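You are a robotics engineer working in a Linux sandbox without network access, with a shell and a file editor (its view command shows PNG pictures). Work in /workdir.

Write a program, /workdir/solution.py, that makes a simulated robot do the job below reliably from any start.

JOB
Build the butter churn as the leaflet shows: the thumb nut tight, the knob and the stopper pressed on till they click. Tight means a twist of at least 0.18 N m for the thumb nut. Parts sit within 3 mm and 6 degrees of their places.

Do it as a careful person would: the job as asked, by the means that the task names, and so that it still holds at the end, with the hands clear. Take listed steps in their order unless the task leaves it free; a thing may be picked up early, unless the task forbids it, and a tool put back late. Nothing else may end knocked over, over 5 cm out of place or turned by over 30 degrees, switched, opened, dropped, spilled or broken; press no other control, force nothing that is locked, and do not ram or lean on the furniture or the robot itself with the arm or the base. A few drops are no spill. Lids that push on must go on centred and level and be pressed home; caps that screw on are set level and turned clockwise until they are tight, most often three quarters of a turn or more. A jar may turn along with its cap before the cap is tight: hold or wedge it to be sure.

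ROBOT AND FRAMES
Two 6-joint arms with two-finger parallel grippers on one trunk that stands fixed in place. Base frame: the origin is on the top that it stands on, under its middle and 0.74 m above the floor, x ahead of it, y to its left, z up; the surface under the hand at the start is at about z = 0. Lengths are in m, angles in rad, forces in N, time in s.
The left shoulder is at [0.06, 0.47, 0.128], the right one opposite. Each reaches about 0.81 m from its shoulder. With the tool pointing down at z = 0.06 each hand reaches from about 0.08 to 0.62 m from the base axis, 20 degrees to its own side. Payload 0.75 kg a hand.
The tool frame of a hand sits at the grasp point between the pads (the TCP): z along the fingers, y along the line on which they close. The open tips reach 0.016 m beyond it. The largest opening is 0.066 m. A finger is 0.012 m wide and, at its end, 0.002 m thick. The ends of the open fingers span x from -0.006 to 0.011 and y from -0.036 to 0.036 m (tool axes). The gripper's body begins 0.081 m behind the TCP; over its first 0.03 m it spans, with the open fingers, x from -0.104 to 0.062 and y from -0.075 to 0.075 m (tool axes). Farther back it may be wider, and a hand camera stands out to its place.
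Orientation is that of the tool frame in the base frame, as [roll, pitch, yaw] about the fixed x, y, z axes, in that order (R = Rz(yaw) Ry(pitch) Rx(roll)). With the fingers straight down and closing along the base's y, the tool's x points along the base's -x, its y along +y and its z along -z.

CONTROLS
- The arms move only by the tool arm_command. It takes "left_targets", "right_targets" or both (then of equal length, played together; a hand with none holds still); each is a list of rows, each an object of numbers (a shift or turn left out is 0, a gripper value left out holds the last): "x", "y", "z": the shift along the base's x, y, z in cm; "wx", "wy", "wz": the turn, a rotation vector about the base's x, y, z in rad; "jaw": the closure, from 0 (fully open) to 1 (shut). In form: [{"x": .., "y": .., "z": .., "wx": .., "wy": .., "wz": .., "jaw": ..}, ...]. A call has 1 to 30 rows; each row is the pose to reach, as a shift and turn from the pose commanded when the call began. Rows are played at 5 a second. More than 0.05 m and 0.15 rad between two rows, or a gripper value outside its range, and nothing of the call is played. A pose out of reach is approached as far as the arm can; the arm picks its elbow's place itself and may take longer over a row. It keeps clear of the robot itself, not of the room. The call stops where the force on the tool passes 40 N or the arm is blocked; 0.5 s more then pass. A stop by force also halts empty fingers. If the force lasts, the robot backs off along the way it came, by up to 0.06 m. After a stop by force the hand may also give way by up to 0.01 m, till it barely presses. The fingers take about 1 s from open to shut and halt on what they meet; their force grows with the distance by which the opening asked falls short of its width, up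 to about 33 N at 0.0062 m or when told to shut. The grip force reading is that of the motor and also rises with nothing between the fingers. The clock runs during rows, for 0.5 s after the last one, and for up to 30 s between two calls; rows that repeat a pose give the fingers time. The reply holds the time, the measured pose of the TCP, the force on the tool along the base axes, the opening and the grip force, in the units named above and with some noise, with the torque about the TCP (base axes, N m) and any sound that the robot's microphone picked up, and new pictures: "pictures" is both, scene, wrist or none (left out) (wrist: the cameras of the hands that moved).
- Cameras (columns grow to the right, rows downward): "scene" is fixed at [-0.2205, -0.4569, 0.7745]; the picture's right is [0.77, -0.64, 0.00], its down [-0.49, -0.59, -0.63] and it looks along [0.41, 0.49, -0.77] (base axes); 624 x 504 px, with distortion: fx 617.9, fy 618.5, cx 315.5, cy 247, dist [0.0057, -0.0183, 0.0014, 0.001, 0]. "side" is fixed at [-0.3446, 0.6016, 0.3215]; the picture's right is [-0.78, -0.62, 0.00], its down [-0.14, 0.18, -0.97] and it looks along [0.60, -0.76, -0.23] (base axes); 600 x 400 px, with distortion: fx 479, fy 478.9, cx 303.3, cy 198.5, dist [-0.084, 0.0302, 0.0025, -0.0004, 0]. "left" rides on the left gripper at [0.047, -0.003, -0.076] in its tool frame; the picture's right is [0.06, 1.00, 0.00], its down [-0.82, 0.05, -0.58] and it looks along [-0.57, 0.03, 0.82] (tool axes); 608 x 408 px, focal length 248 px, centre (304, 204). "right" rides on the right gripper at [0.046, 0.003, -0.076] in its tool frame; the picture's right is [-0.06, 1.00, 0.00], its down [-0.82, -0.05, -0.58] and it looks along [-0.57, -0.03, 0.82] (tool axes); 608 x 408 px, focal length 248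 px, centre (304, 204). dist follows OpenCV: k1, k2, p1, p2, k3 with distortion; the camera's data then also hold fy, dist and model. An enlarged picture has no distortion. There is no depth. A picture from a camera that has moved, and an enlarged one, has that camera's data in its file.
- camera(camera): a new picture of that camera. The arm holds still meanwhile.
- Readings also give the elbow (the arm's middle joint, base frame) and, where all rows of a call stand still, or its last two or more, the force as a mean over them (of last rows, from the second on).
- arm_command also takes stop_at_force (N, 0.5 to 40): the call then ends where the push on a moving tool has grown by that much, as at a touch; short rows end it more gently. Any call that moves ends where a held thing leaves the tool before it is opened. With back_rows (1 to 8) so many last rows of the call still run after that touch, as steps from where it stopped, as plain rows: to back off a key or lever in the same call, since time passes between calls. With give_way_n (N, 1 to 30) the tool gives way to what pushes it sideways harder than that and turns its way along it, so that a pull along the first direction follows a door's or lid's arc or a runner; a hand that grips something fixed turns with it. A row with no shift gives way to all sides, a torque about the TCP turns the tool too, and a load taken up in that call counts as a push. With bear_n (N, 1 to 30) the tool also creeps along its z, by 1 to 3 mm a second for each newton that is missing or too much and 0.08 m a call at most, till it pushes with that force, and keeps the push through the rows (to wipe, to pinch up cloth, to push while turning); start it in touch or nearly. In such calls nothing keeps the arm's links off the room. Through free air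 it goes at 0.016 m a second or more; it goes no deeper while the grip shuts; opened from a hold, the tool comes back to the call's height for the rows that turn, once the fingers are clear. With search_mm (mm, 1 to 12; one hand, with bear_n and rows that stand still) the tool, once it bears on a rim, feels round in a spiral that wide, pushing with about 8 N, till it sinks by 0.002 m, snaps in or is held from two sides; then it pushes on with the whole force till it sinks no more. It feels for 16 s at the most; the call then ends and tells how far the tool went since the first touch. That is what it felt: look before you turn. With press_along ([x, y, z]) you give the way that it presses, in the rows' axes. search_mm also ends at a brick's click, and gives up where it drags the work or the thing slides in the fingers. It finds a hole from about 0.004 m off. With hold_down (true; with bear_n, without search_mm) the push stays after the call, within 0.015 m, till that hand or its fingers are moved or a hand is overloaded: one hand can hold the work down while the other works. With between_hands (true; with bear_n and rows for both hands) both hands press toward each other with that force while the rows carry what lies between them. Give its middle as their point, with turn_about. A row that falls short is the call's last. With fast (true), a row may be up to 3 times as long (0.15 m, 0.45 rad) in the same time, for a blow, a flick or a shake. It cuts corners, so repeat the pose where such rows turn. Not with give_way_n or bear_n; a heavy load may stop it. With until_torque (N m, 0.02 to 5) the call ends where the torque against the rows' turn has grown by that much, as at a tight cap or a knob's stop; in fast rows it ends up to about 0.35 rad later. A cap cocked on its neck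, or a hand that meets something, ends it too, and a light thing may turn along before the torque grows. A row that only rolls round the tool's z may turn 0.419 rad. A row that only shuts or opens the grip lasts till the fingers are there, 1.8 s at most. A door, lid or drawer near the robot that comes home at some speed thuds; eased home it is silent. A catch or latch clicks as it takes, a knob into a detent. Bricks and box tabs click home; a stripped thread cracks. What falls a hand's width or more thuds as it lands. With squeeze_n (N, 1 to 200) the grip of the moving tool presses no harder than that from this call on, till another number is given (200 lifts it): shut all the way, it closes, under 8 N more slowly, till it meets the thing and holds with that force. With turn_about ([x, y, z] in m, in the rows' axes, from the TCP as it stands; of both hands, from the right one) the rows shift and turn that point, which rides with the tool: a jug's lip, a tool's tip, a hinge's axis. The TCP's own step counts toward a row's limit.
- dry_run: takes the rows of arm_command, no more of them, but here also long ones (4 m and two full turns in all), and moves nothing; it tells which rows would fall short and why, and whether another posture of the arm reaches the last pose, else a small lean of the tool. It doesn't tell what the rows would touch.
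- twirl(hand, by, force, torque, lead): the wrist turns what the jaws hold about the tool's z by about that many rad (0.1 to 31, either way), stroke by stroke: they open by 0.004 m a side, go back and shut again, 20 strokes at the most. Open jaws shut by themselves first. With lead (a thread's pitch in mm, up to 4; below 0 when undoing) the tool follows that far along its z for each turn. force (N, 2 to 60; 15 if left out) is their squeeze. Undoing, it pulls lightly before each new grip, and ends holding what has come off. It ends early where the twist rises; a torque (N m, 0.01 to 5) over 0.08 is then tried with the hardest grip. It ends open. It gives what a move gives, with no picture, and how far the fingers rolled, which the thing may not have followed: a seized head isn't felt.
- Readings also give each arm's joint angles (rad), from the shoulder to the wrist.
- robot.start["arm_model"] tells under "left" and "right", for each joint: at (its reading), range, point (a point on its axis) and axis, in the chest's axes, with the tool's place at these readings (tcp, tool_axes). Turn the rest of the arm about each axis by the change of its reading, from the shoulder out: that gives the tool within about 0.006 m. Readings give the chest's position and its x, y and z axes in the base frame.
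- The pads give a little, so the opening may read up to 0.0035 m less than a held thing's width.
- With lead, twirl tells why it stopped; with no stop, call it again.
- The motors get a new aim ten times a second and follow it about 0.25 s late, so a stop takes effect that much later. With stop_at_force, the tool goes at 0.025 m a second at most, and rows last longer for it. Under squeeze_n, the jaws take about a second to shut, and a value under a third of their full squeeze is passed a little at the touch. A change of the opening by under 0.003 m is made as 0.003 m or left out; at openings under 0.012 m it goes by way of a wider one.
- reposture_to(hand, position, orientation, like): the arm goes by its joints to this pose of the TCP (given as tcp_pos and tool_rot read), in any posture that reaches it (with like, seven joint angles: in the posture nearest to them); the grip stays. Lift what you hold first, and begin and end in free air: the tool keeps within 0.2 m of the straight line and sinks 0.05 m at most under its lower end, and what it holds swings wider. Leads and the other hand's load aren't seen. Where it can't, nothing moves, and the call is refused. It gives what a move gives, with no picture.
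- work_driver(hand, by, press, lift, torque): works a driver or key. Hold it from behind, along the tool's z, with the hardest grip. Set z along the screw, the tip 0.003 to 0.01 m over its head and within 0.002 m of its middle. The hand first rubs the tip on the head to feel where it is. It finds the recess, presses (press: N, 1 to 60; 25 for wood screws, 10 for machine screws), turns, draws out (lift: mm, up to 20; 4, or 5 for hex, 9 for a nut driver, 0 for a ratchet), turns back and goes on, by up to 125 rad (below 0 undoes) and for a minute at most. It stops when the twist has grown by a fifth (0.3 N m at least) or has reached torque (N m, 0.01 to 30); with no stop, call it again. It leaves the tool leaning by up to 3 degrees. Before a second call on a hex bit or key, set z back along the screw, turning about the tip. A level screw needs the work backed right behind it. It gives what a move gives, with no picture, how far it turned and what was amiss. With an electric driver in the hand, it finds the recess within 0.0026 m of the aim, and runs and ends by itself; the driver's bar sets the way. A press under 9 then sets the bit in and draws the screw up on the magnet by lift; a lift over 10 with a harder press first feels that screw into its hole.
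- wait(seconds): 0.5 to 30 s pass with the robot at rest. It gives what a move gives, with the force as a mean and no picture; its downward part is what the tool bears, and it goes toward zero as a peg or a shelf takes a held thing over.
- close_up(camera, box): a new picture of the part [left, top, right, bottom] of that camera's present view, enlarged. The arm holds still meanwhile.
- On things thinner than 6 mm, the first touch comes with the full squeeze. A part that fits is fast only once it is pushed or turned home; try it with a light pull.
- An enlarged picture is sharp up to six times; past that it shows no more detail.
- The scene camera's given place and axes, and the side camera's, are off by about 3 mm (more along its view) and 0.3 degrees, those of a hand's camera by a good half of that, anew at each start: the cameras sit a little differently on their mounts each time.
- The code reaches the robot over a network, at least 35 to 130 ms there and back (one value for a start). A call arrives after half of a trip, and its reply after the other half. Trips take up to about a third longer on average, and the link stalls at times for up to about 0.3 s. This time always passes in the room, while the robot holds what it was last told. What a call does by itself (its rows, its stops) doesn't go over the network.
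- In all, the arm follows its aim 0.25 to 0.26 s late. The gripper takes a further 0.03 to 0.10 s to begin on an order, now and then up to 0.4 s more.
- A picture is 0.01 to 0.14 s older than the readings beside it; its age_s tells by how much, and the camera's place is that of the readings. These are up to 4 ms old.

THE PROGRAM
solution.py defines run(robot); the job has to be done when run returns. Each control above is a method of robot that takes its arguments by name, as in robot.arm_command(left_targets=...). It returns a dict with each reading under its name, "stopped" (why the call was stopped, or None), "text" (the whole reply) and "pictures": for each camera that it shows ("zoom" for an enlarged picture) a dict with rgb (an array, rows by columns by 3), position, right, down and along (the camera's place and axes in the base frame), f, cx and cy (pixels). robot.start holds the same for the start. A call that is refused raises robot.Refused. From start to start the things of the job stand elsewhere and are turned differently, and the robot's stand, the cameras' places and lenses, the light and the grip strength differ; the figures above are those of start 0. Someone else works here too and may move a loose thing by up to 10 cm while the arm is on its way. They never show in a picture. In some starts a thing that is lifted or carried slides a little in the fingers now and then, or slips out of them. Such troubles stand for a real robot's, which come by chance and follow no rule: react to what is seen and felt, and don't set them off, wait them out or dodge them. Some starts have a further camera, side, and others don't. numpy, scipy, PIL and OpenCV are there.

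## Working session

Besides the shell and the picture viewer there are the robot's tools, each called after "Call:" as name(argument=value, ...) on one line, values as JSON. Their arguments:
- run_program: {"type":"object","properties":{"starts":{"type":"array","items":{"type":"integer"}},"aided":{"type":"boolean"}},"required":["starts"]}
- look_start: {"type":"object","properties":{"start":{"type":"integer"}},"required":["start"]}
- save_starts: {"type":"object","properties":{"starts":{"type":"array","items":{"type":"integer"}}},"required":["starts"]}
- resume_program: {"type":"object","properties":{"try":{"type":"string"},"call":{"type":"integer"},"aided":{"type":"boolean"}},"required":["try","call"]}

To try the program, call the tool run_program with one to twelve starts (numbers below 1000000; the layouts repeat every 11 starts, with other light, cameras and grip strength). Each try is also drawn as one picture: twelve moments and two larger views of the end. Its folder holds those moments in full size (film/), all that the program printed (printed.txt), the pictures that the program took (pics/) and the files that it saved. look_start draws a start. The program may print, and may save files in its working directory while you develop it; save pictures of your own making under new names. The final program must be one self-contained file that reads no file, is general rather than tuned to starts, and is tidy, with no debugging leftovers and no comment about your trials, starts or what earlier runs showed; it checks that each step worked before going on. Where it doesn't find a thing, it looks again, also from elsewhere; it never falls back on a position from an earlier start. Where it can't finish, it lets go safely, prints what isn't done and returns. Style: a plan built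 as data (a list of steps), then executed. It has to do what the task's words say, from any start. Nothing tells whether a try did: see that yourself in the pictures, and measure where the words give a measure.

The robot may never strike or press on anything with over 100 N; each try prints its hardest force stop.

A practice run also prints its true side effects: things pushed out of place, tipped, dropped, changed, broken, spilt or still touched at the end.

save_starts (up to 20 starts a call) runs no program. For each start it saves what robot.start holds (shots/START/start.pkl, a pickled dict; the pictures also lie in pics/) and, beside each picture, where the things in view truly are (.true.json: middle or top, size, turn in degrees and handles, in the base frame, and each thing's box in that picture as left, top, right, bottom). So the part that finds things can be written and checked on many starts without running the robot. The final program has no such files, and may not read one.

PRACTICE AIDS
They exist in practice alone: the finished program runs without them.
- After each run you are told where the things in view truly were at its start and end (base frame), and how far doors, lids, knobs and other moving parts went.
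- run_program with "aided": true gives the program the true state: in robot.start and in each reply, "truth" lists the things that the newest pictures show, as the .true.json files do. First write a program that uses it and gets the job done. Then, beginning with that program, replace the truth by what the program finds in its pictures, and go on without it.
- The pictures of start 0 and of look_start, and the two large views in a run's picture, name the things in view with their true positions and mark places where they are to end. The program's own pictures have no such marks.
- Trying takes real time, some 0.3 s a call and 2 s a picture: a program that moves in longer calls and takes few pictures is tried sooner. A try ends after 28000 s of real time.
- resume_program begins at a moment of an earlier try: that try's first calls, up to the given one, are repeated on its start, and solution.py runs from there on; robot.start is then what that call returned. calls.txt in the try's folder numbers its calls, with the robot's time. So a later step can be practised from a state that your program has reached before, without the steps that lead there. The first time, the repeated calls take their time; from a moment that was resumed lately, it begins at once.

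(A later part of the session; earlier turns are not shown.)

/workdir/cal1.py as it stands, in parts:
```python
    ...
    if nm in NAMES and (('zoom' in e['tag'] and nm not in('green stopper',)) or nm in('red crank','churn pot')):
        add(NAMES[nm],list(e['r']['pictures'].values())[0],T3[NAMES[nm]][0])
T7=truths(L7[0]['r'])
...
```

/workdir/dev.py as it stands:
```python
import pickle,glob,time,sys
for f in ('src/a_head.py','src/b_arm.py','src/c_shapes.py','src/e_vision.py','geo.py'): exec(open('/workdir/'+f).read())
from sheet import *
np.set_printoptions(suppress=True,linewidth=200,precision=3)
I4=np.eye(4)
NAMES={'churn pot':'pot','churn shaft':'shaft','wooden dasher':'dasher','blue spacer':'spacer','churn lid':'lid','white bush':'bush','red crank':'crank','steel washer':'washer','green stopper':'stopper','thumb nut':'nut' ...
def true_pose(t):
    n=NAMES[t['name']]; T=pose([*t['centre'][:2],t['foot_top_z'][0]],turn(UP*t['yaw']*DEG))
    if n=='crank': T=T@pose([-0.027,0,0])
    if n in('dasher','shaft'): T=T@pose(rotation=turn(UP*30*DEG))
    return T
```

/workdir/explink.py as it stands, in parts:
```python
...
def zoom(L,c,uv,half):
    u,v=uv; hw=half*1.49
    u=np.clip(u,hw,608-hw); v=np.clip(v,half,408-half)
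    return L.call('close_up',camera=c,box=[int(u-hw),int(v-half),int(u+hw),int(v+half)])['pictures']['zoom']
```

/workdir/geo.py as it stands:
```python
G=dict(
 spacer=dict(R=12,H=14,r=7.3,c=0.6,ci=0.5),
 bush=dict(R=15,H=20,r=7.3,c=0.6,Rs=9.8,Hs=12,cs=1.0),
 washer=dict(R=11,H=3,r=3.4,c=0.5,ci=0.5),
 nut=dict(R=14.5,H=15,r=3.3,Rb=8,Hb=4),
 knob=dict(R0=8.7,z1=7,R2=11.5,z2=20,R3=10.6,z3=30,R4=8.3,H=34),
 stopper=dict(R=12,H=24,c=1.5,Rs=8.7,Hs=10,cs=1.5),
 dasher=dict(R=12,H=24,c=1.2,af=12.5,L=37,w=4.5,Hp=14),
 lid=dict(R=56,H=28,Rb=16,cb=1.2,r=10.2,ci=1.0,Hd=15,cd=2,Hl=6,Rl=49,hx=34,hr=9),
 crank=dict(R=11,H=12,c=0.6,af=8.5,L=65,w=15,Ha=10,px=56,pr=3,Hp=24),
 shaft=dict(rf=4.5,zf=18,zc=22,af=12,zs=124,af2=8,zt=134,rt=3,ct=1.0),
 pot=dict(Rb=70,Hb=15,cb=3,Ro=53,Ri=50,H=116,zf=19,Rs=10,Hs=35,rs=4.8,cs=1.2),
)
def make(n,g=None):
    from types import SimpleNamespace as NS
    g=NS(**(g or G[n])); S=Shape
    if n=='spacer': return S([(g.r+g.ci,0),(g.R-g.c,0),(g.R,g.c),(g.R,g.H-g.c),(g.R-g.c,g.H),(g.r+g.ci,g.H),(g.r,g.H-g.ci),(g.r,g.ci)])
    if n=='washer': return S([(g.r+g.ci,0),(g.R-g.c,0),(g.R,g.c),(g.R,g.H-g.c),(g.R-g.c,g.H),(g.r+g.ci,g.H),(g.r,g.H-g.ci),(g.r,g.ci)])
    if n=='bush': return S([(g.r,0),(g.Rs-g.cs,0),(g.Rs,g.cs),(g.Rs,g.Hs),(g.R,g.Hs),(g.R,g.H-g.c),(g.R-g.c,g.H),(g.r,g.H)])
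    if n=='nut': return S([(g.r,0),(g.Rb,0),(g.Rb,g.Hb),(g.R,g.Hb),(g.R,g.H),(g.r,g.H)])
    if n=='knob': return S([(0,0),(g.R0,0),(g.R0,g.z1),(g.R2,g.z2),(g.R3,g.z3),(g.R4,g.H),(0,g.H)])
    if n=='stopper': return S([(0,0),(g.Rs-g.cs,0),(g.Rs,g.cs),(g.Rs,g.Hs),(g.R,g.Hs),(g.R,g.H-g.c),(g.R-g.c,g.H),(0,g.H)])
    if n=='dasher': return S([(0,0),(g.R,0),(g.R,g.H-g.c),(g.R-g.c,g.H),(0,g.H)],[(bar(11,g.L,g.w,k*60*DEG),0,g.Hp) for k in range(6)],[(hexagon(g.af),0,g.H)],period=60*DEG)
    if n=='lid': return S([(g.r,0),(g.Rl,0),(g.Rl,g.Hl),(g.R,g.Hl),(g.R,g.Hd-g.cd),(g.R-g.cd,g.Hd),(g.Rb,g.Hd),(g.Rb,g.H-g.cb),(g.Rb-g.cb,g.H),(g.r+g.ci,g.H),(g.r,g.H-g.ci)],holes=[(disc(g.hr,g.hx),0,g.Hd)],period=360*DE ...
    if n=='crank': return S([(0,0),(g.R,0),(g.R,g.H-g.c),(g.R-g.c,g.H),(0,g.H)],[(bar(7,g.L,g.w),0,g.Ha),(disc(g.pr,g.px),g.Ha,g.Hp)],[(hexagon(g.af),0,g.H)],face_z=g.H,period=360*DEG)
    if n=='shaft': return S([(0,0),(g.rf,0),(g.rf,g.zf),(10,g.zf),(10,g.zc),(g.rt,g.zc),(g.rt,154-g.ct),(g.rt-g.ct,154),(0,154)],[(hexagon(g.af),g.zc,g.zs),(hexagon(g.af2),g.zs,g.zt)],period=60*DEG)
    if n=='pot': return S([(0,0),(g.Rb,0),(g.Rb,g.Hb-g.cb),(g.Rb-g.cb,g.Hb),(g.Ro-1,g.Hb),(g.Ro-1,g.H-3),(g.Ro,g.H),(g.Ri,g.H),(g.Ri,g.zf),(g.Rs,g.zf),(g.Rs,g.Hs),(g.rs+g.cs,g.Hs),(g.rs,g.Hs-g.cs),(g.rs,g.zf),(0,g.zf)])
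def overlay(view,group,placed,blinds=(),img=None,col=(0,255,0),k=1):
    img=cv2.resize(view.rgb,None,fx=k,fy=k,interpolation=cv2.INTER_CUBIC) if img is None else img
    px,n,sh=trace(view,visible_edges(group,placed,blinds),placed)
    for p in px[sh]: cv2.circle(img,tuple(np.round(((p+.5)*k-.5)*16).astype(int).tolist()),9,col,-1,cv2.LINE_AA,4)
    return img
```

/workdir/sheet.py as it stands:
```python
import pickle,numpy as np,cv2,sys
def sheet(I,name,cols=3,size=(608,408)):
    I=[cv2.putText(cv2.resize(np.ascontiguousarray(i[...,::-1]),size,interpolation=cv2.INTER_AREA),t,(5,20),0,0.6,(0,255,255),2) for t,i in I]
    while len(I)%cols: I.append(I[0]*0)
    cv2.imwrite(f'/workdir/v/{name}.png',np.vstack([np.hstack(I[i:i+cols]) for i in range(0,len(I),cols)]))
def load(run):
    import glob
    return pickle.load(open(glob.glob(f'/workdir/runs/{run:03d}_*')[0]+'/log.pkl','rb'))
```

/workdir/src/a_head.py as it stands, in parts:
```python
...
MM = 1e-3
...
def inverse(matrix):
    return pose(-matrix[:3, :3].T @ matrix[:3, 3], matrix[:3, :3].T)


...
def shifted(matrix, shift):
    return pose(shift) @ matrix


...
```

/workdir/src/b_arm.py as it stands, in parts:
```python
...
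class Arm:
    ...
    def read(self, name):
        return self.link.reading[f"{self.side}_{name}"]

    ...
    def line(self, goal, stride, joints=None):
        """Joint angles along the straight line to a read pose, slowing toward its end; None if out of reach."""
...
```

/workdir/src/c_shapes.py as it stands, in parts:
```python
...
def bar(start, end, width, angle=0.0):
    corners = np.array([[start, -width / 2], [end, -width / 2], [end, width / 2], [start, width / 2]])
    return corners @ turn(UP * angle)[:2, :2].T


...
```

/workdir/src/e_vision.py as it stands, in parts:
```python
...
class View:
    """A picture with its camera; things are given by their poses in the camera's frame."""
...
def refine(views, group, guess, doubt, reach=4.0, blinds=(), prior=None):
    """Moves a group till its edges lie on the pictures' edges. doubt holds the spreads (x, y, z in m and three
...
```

View /workdir/v/a.png

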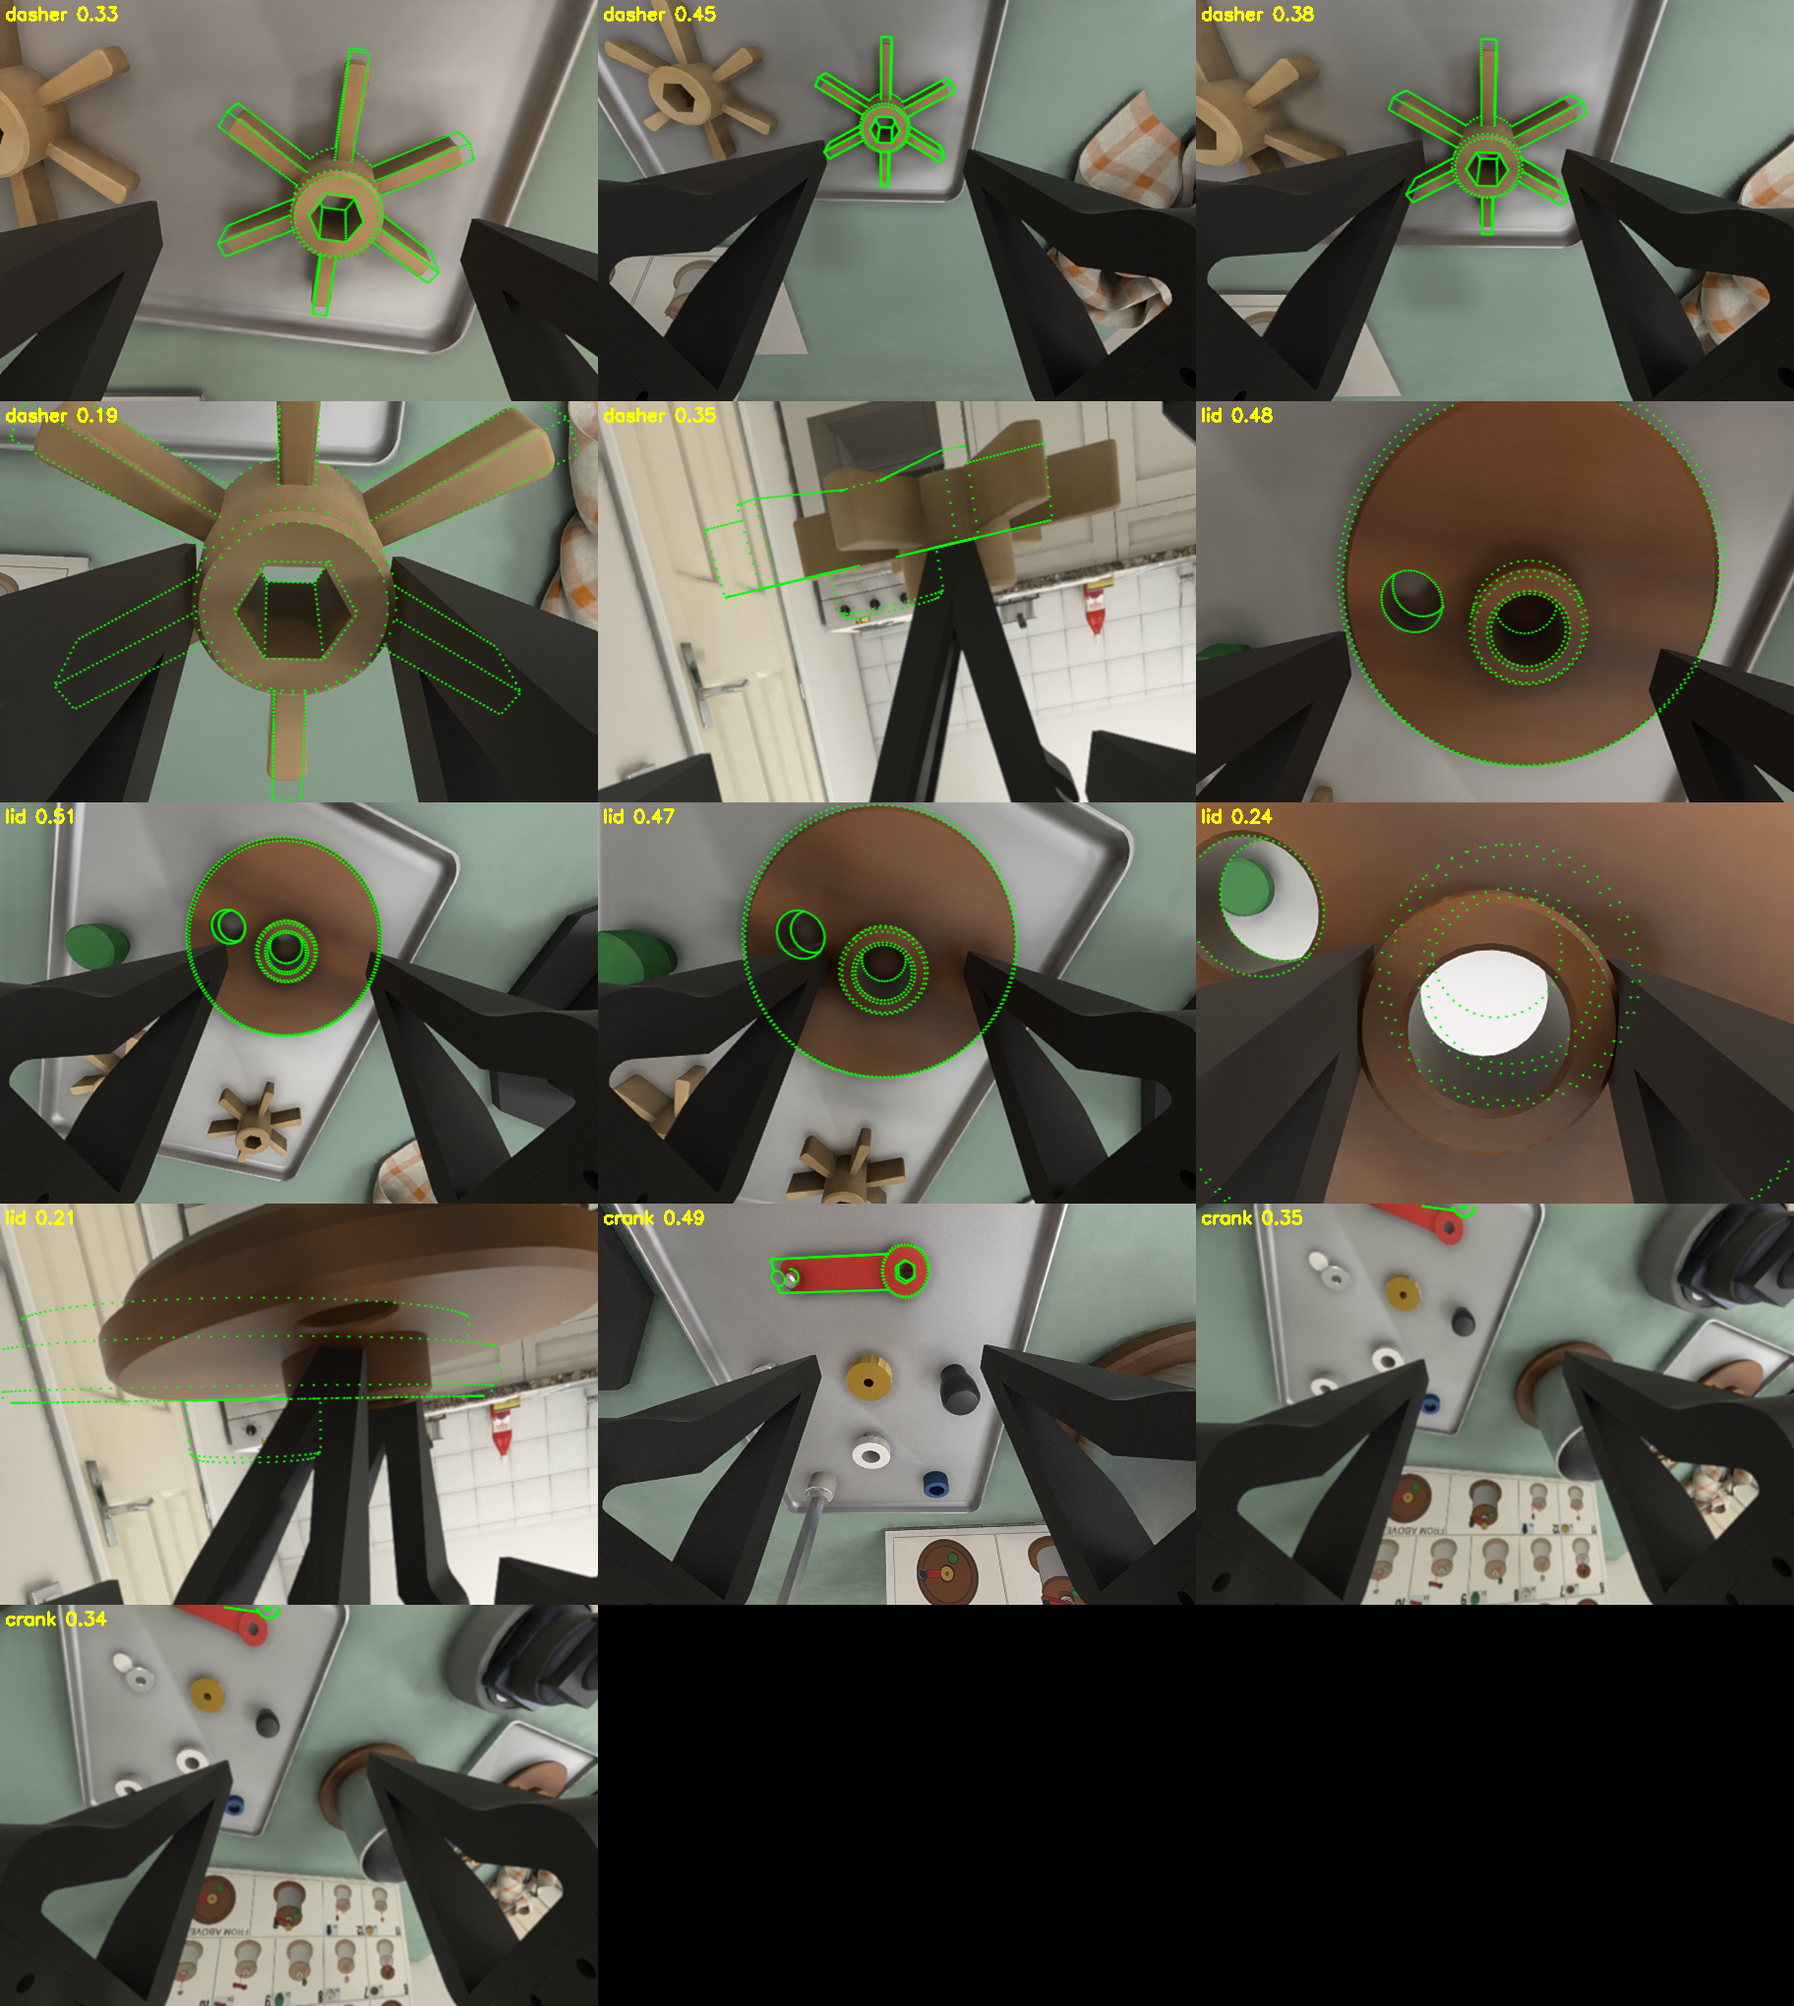

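```bash
cd /workdir; ls runs/002_start2/pics | head -20; cat runs/002_start2/pics/003_zoom.json; python3 - <<'E'
from sheet import *
import glob
fs=['churn_pot_scene_0','churn_pot_side_1','churn_shaft_scene_2','churn_shaft_side_3','churn_lid_scene_10','churn_lid_side_11','red_crank_scene_14','red_crank_side_15','wooden_dasher_side_5']
sheet([(f,cv2.imread(f'runs/002_start2/p_{f}.png')[...,::-1]) for f in fs],'a')
E
```

```text
000_left.json
000_left.png
000_right.json
000_right.png
000_scene.json
000_scene.png
000_side.json
000_side.png
001_zoom.json
001_zoom.png
002_zoom.json
002_zoom.png
003_zoom.json
003_zoom.png
004_zoom.json
004_zoom.png
005_zoom.json
005_zoom.png
006_zoom.json
006_zoom.png
{"position": [-0.2574, -0.4777, 0.8142], "right": [0.6917, -0.7222, 0.0], "down": [-0.5189, -0.4971, -0.6954], "along": [0.5022, 0.481, -0.7186], "f": 3995.0, "cx": -841.4, "cy": 1124.4, "age_s": 0.093}
```

View /workdir/v/a.png

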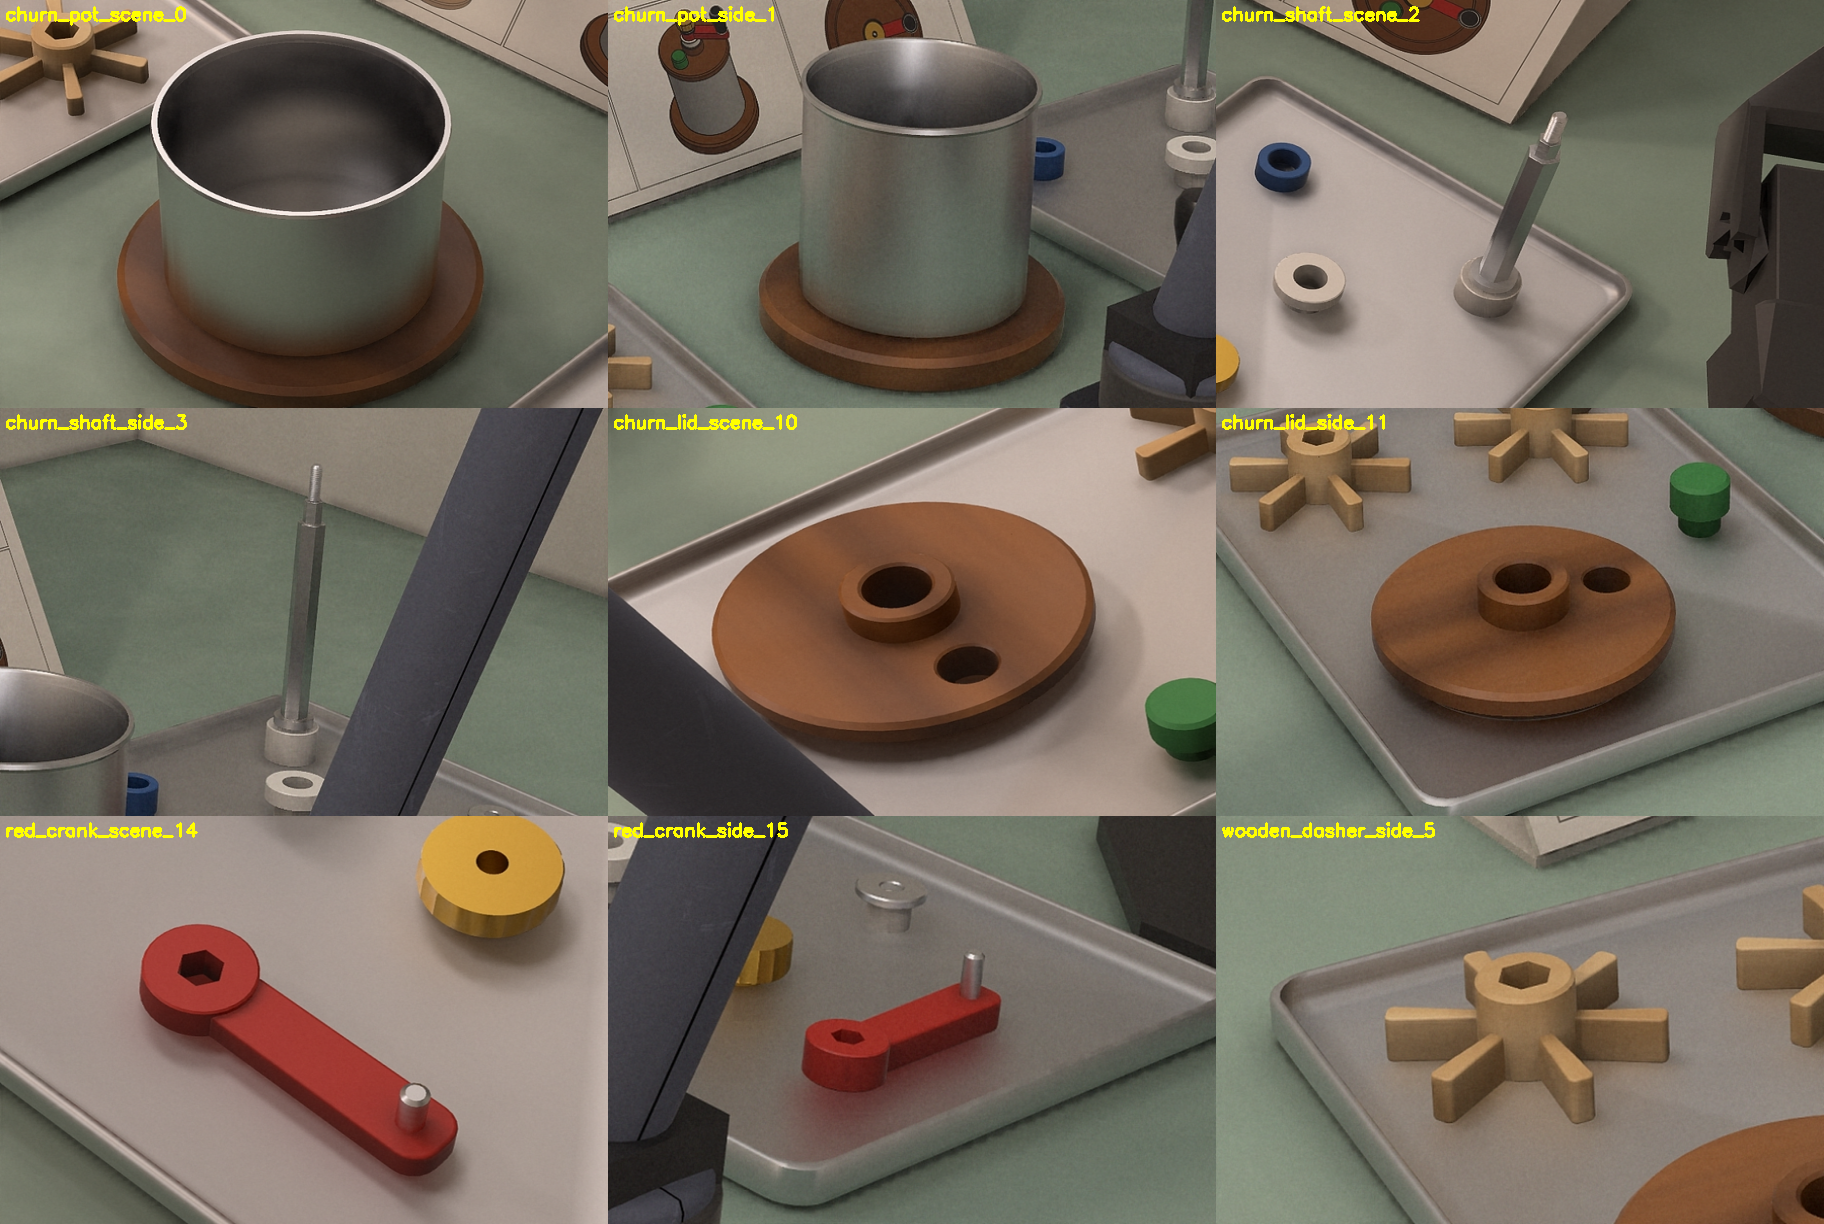

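```bash
cd /workdir; python3 - <<'E'
s=open('geo.py').read()
s=s.replace("dasher=dict(R=12,H=24,c=1.2,af=12.5,L=37,w=4.5,Hp=14)","dasher=dict(R=13,H=24,c=1.0,af=13,L=36.7,w=5,Hp=14)")
s=s.replace("lid=dict(R=56,H=28,Rb=16,cb=1.2,r=10.2,ci=1.0,Hd=15,cd=2,Hl=6,Rl=49,hx=34,hr=9)","lid=dict(R=56,H=28,Rb=16.5,cb=1.2,r=10.4,ci=1.0,Hd=16,cd=2,Hl=6,Rl=49,hx=34,hr=9)")
s=s.replace("crank=dict(R=11,H=12,c=0.6,af=8.5,L=65,w=15,Ha=10,px=56,pr=3,Hp=24)","crank=dict(R=11,H=12,c=0.6,af=8.5,L=65,w=15,Ha=10,px=58,pr=3,Hp=24,k=3)")
s=s.replace("[(bar(7,g.L,g.w),0,g.Ha),","[(np.array([(7,-g.w/2),(g.L-g.k,-g.w/2),(g.L,g.k-g.w/2),(g.L,g.w/2-g.k),(g.L-g.k,g.w/2),(7,g.w/2),(6.9,0)]),0,g.Ha),")
s=s.replace("Ro=53,Ri=50,H=116,zf=19","Ro=53,Rw=52,Ri=50,H=116,hr=1.5,zf=19")
s=s.replace("(g.Ro-1,g.Hb),(g.Ro-1,g.H-3),(g.Ro,g.H),(g.Ri,g.H),","(g.Rw,g.Hb),(g.Rw,g.H-4),(g.Ro,g.H-g.hr),(g.Ri,g.H-g.hr),")
open('geo.py','w').write(s)
E
cat > cal3.py <<'E'
import os; os.environ['OMP_NUM_THREADS']='1'; os.environ['OPENBLAS_NUM_THREADS']='1'
exec(open('dev.py').read())
cv2.setNumThreads(1)
import json,itertools
obs=pickle.load(open('v/obs.pkl','rb'))
L3=load(3); T=[t for t in L3[0]['r']['truth'] if t['name'] in NAMES]
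def pic2(i):
    p=json.load(open(f'runs/002_start2/pics/{i+1:03d}_zoom.json')); p['rgb']=cv2.imread(f'runs/002_start2/pics/{i+1:03d}_zoom.png')[...,::-1].copy(); return p
idx=dict(pot=0,shaft=2,dasher=4,spacer=6,lid=10,bush=12,crank=14,washer=16,stopper=18,nut=20,knob=22)
FREE=dict(dasher='R c af L w Hp',lid='Rb cb r ci Hd cd Hl Rl hx hr',crank='H c af L w Ha px pr k',pot='Hb cb Ro Rw Ri hr Rs Hs rs cs',shaft='rf zf zc af zs af2 zt rt ct',knob='R0 z1 z2 R3 z3 R4',stopper='c Rs Hs cs',bush='r c Rs Hs cs',nut='R r Rb Hb',spacer='r c ci',washer='r c ci')
drop=dict(dasher=[4],lid=[3,4],crank=[1,2])
for n in sys.argv[1:]:
    W=true_pose([t for t in T if NAMES[t['name']]==n][0]); S=make(n); V=[]
    for k,(pic,P,sc) in enumerate(obs[n]):
        if k not in drop.get(n,[]): V.append([View(pic),P,[.005]*3+[.06,.06,.1]])
    for i in (idx[n],idx[n]+1):
        v=View(pic2(i)); g=inverse(v.given)@W; D=[.003]*3+[.006,.006,.02]
        f=max((refine([v],[(S,I4)],shifted(g,np.array(d)*MM),D,reach=10) for d in itertools.product(np.arange(-9,10,3),np.arange(-9,10,3),(0,))),key=lambda f:f.score)
        V.append([v,f.pose,D])
    def ev(g,keep=False):
        S=make(n,g); fs=[refine([v],[(S,I4)],P,D,reach=4) for v,P,D in V]
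        if keep:
            for e,f in zip(V,fs): e[1]=f.pose
        return np.mean([f.score for f in fs]),[round(f.score,2) for f in fs]
    g=dict(G[n]); best,sc=ev(g,True); print(n,'start',sc,flush=True)
    for st in (1.0,0.5,0.25,0.1):
        for p in FREE[n].split():
            for sgn in (1,-1):
                moved=False
                while True:
                    h=dict(g); h[p]=round(g[p]+sgn*st,2)
                    if h[p]<0.1: break
                    e,sc=ev(h)
                    if e>best+5e-4: best,g,moved=e,h,True
                    else: break
                if moved: break
            best,sc=ev(g,True)
    print(n,round(best,3),sc,g,flush=True)
    S=make(n,g); pickle.dump([(f'{n}',overlay(v,[(S,I4)],P)) for v,P,D in V],open(f'v/ov_{n}.pkl','wb'))
E
(python3 cal3.py dasher crank knob stopper spacer washer > v/c1.txt &  python3 cal3.py pot lid shaft bush nut > v/c2.txt; wait); cat v/c1.txt v/c2.txt
```

```text
dasher start [0.45, 0.57, 0.49, 0.18, 0.0, 0.0]
dasher 0.339 [0.49, 0.62, 0.57, 0.35, 0.0, 0.0] {'R': 13.1, 'H': 24, 'c': 1.0, 'af': 12.75, 'L': 36.95, 'w': 5.5, 'Hp': 12.5}
crank start [0.53, 0.0, 0.0]
crank 0.206 [0.62, 0.0, 0.0] {'R': 11, 'H': 15.0, 'c': 1.6, 'af': 8.5, 'L': 63.75, 'w': 15, 'Ha': 7.6, 'px': 57.25, 'pr': 3, 'Hp': 24, 'k': 3}
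knob start [0.63, 0.39, 0.56, 0.4, 0.27, 0.0, 0.0]
knob 0.432 [0.76, 0.7, 0.66, 0.61, 0.29, 0.0, 0.0] {'R0': 8.6, 'z1': 6.8, 'R2': 11.5, 'z2': 23.0, 'R3': 10.6, 'z3': 29.5, 'R4': 8.3, 'H': 34}
stopper start [0.69, 0.76, 0.4, 0.31, 0.0, 0.0]
stopper 0.362 [0.68, 0.74, 0.41, 0.33, 0.0, 0.0] {'R': 12, 'H': 24, 'c': 1.5, 'Rs': 8.5, 'Hs': 9.25, 'cs': 1.5}
spacer start [0.7, 0.69, 0.6, 0.55, 0.37, 0.0, 0.0]
spacer 0.453 [0.69, 0.85, 0.71, 0.54, 0.38, 0.0, 0.0] {'R': 12, 'H': 14, 'r': 7.3, 'c': 0.1, 'ci': 0.15}
washer start [0.72, 0.0, 0.0]
washer 0.247 [0.74, 0.0, 0.0] {'R': 11, 'H': 3, 'r': 3.5, 'c': 0.5, 'ci': 0.5}
pot start [0.55, 0.43, 0.0, 0.0]
pot 0.352 [0.69, 0.72, 0.0, 0.0] {'Rb': 70, 'Hb': 15, 'cb': 4.0, 'Ro': 52.15, 'Rw': 52.5, 'Ri': 50, 'H': 116, 'hr': 0.4, 'zf': 19, 'Rs': 10.6, 'Hs': 36.1, 'rs': 3.8, 'cs': 1.2}
lid start [0.5, 0.54, 0.47, 0.0, 0.0]
lid 0.383 [0.7, 0.6, 0.61, 0.0, 0.0] {'R': 56, 'H': 28, 'Rb': 17.3, 'cb': 1.1, 'r': 10.4, 'ci': 1.0, 'Hd': 16.8, 'cd': 1.75, 'Hl': 6, 'Rl': 49, 'hx': 34.95, 'hr': 9.25}
shaft start [0.63, 0.27, 0.35, 0.2, 0.59, 0.0, 0.0]
shaft 0.349 [0.7, 0.37, 0.47, 0.19, 0.71, 0.0, 0.0] {'rf': 4.85, 'zf': 17.9, 'zc': 21.9, 'af': 12, 'zs': 125.15, 'af2': 8, 'zt': 136.0, 'rt': 3, 'ct': 1.0}
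bush start [0.68, 0.61, 0.64, 0.55, 0.39, 0.0, 0.64]
bush 0.509 [0.55, 0.74, 0.72, 0.48, 0.35, 0.0, 0.73] {'R': 15, 'H': 20, 'r': 7.05, 'c': 0.1, 'Rs': 9.9, 'Hs': 12, 'cs': 1.0}
nut start [0.78, 0.77, 0.74, 0.73, 0.44, 0.0, 0.0]
nut 0.497 [0.8, 0.77, 0.73, 0.72, 0.46, 0.0, 0.0] {'R': 14.4, 'H': 15, 'r': 3.3, 'Rb': 7.6, 'Hb': 4}
```

```bash
cd /workdir; python3 - <<'E'
s=open('cal3.py').read()
s=s.replace("""    p=json.load(open(f'runs/002_start2/pics/{i+1:03d}_zoom.json')); p['rgb']=cv2.imread(f'runs/002_start2/pics/{i+1:03d}_zoom.png')[...,::-1].copy(); return p""",
"""    im=cv2.imread(glob.glob(f'runs/002_start2/p_*_{i}.png')[0])
    f=[f for f in glob.glob('runs/002_start2/pics/*zoom.png') if cv2.imread(f).shape==im.shape and np.abs(cv2.imread(f).astype(int)-im).mean()<1][0]
    p=json.load(open(f[:-3]+'json')); p['rgb']=im[...,::-1].copy(); return p""")
open('cal3.py','w').write(s)
s=open('geo.py').read()
s=s.replace("R=13,H=24,c=1.0,af=13,L=36.7,w=5,Hp=14","R=13,H=24,c=1.0,af=12.8,L=36.9,w=5.5,Hp=13")
s=s.replace("Rb=16.5,cb=1.2,r=10.4,ci=1.0,Hd=16,cd=2,Hl=6,Rl=49,hx=34,hr=9","Rb=17,cb=1.2,r=10.4,ci=1.0,Hd=17,cd=2,Hl=6,Rl=49,hx=35,hr=9.2")
s=s.replace("R0=8.7,z1=7,R2=11.5,z2=20,R3=10.6,z3=30,R4=8.3","R0=8.6,z1=7,R2=11.5,z2=23,R3=10.6,z3=30,R4=8.3")
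s=s.replace("rf=4.5,zf=18,zc=22,af=12,zs=124,af2=8,zt=134","rf=4.85,zf=18,zc=22,af=12,zs=125,af2=8,zt=136")
s=s.replace("Ro=53,Rw=52,Ri=50,H=116,hr=1.5,zf=19,Rs=10,Hs=35,rs=4.8","Ro=52.5,Rw=52,Ri=50,H=116,hr=1,zf=19,Rs=10.5,Hs=36,rs=5.2")
open('geo.py','w').write(s)
E
(python3 cal3.py dasher crank knob stopper  > v/c1.txt &  python3 cal3.py pot lid shaft > v/c2.txt; wait); cat v/c1.txt v/c2.txt
cat > cal4.py <<'E'
from sheet import *
o=[]
for a in sys.argv[1:]:
    n,ii=a.split(':'); L=pickle.load(open(f'v/ov_{n}.pkl','rb')); o+=[L[int(i)] for i in ii.split(',')]
sheet(o,'a')
E
python3 cal4.py pot:1,2,3 crank:1,2 shaft:0,4,6 lid:4 
```

```text
dasher start [0.49, 0.62, 0.56, 0.19, 0.44, 0.5]
dasher 0.517 [0.49, 0.62, 0.57, 0.35, 0.47, 0.59] {'R': 13.1, 'H': 24, 'c': 1.0, 'af': 12.8, 'L': 37.0, 'w': 5.5, 'Hp': 12.5}
crank start [0.53, 0.45, 0.37]
crank 0.552 [0.59, 0.52, 0.55] {'R': 11, 'H': 14.9, 'c': 2.0, 'af': 6.25, 'L': 65.5, 'w': 15, 'Ha': 10, 'px': 57.5, 'pr': 2.75, 'Hp': 24, 'k': 3.5}
knob start [0.66, 0.43, 0.57, 0.39, 0.27, 0.51, 0.25]
knob 0.551 [0.74, 0.7, 0.7, 0.53, 0.34, 0.57, 0.29] {'R0': 8.6, 'z1': 7.65, 'R2': 11.5, 'z2': 25.0, 'R3': 10.6, 'z3': 30, 'R4': 8.3, 'H': 34}
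stopper start [0.69, 0.76, 0.4, 0.31, 0.77, 0.73]
stopper 0.641 [0.68, 0.76, 0.4, 0.4, 0.83, 0.78] {'R': 12, 'H': 24, 'c': 1.5, 'Rs': 8.5, 'Hs': 10.4, 'cs': 1.55}
pot start [0.68, 0.61, 0.55, 0.51]
pot 0.658 [0.74, 0.79, 0.56, 0.54] {'Rb': 70, 'Hb': 14.5, 'cb': 3, 'Ro': 52.25, 'Rw': 52, 'Ri': 50.1, 'H': 116, 'hr': 0.4, 'zf': 19, 'Rs': 10.6, 'Hs': 36.25, 'rs': 4.95, 'cs': 0.1}
lid start [0.46, 0.6, 0.49, 0.54, 0.49]
lid 0.584 [0.48, 0.59, 0.51, 0.67, 0.67] {'R': 56, 'H': 28, 'Rb': 16.75, 'cb': 0.2, 'r': 9.4, 'ci': 1.0, 'Hd': 17, 'cd': 2, 'Hl': 9.0, 'Rl': 46.6, 'hx': 34.6, 'hr': 9.2}
shaft start [0.7, 0.27, 0.33, 0.2, 0.67, 0.59, 0.44]
shaft 0.495 [0.69, 0.38, 0.47, 0.2, 0.71, 0.6, 0.42] {'rf': 4.85, 'zf': 17.9, 'zc': 22, 'af': 12, 'zs': 124.65, 'af2': 8, 'zt': 136, 'rt': 3, 'ct': 1.0}
```

View /workdir/v/a.png

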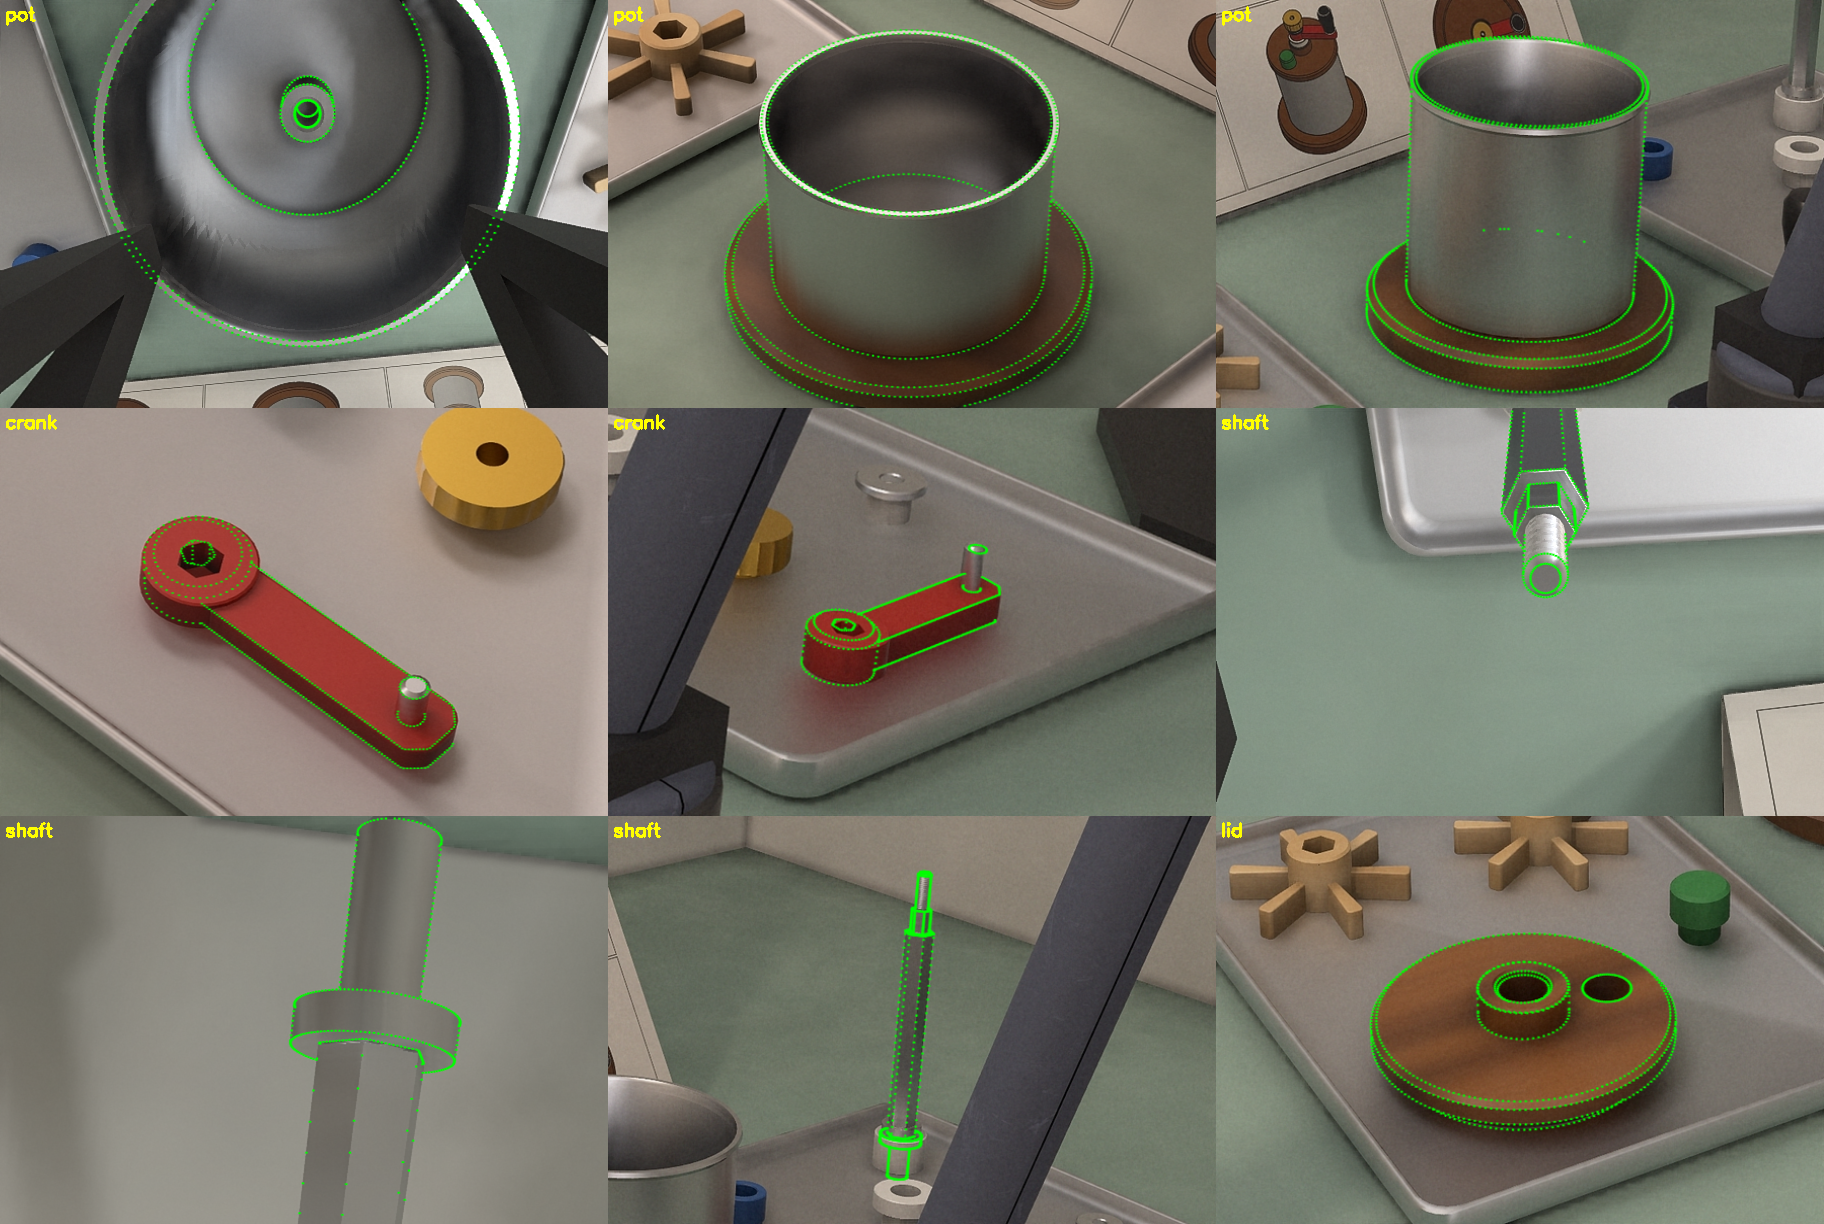

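```bash
cd /workdir; cat > t2.py <<'E'
exec(open('dev.py').read())
L=load(7); L3=load(3)
def grid(im,k=1):
    im=(255*(im/255.)**0.6).astype(np.uint8); im=cv2.resize(im,None,fx=k,fy=k,interpolation=cv2.INTER_CUBIC)
    for u in range(0,608,50): cv2.line(im,(u*k,0),(u*k,8),(255,0,0),1); cv2.putText(im,str(u),(u*k+2,18),0,.4,(255,0,0))
    for v in range(0,408,50): cv2.line(im,(0,v*k),(8,v*k),(255,0,0),1); cv2.putText(im,str(v),(10,v*k+4),0,.4,(255,0,0))
    return im
a=[L[94]['r']['pictures']['right'],L[15]['r']['pictures']['right'],L[78]['r']['pictures']['zoom'],L[77]['r']['pictures']['right']]
sheet([('',grid(p['rgb'])) for p in a],'a',cols=2,size=(912,612))
for i in (94,15,77,161,98): print(i,L[i]['reading']['right_grip_width'])
E
python3 t2.py
```

```text
94 0.0555
15 0.0109
77 0.0
161 0.0213
98 0.027
```

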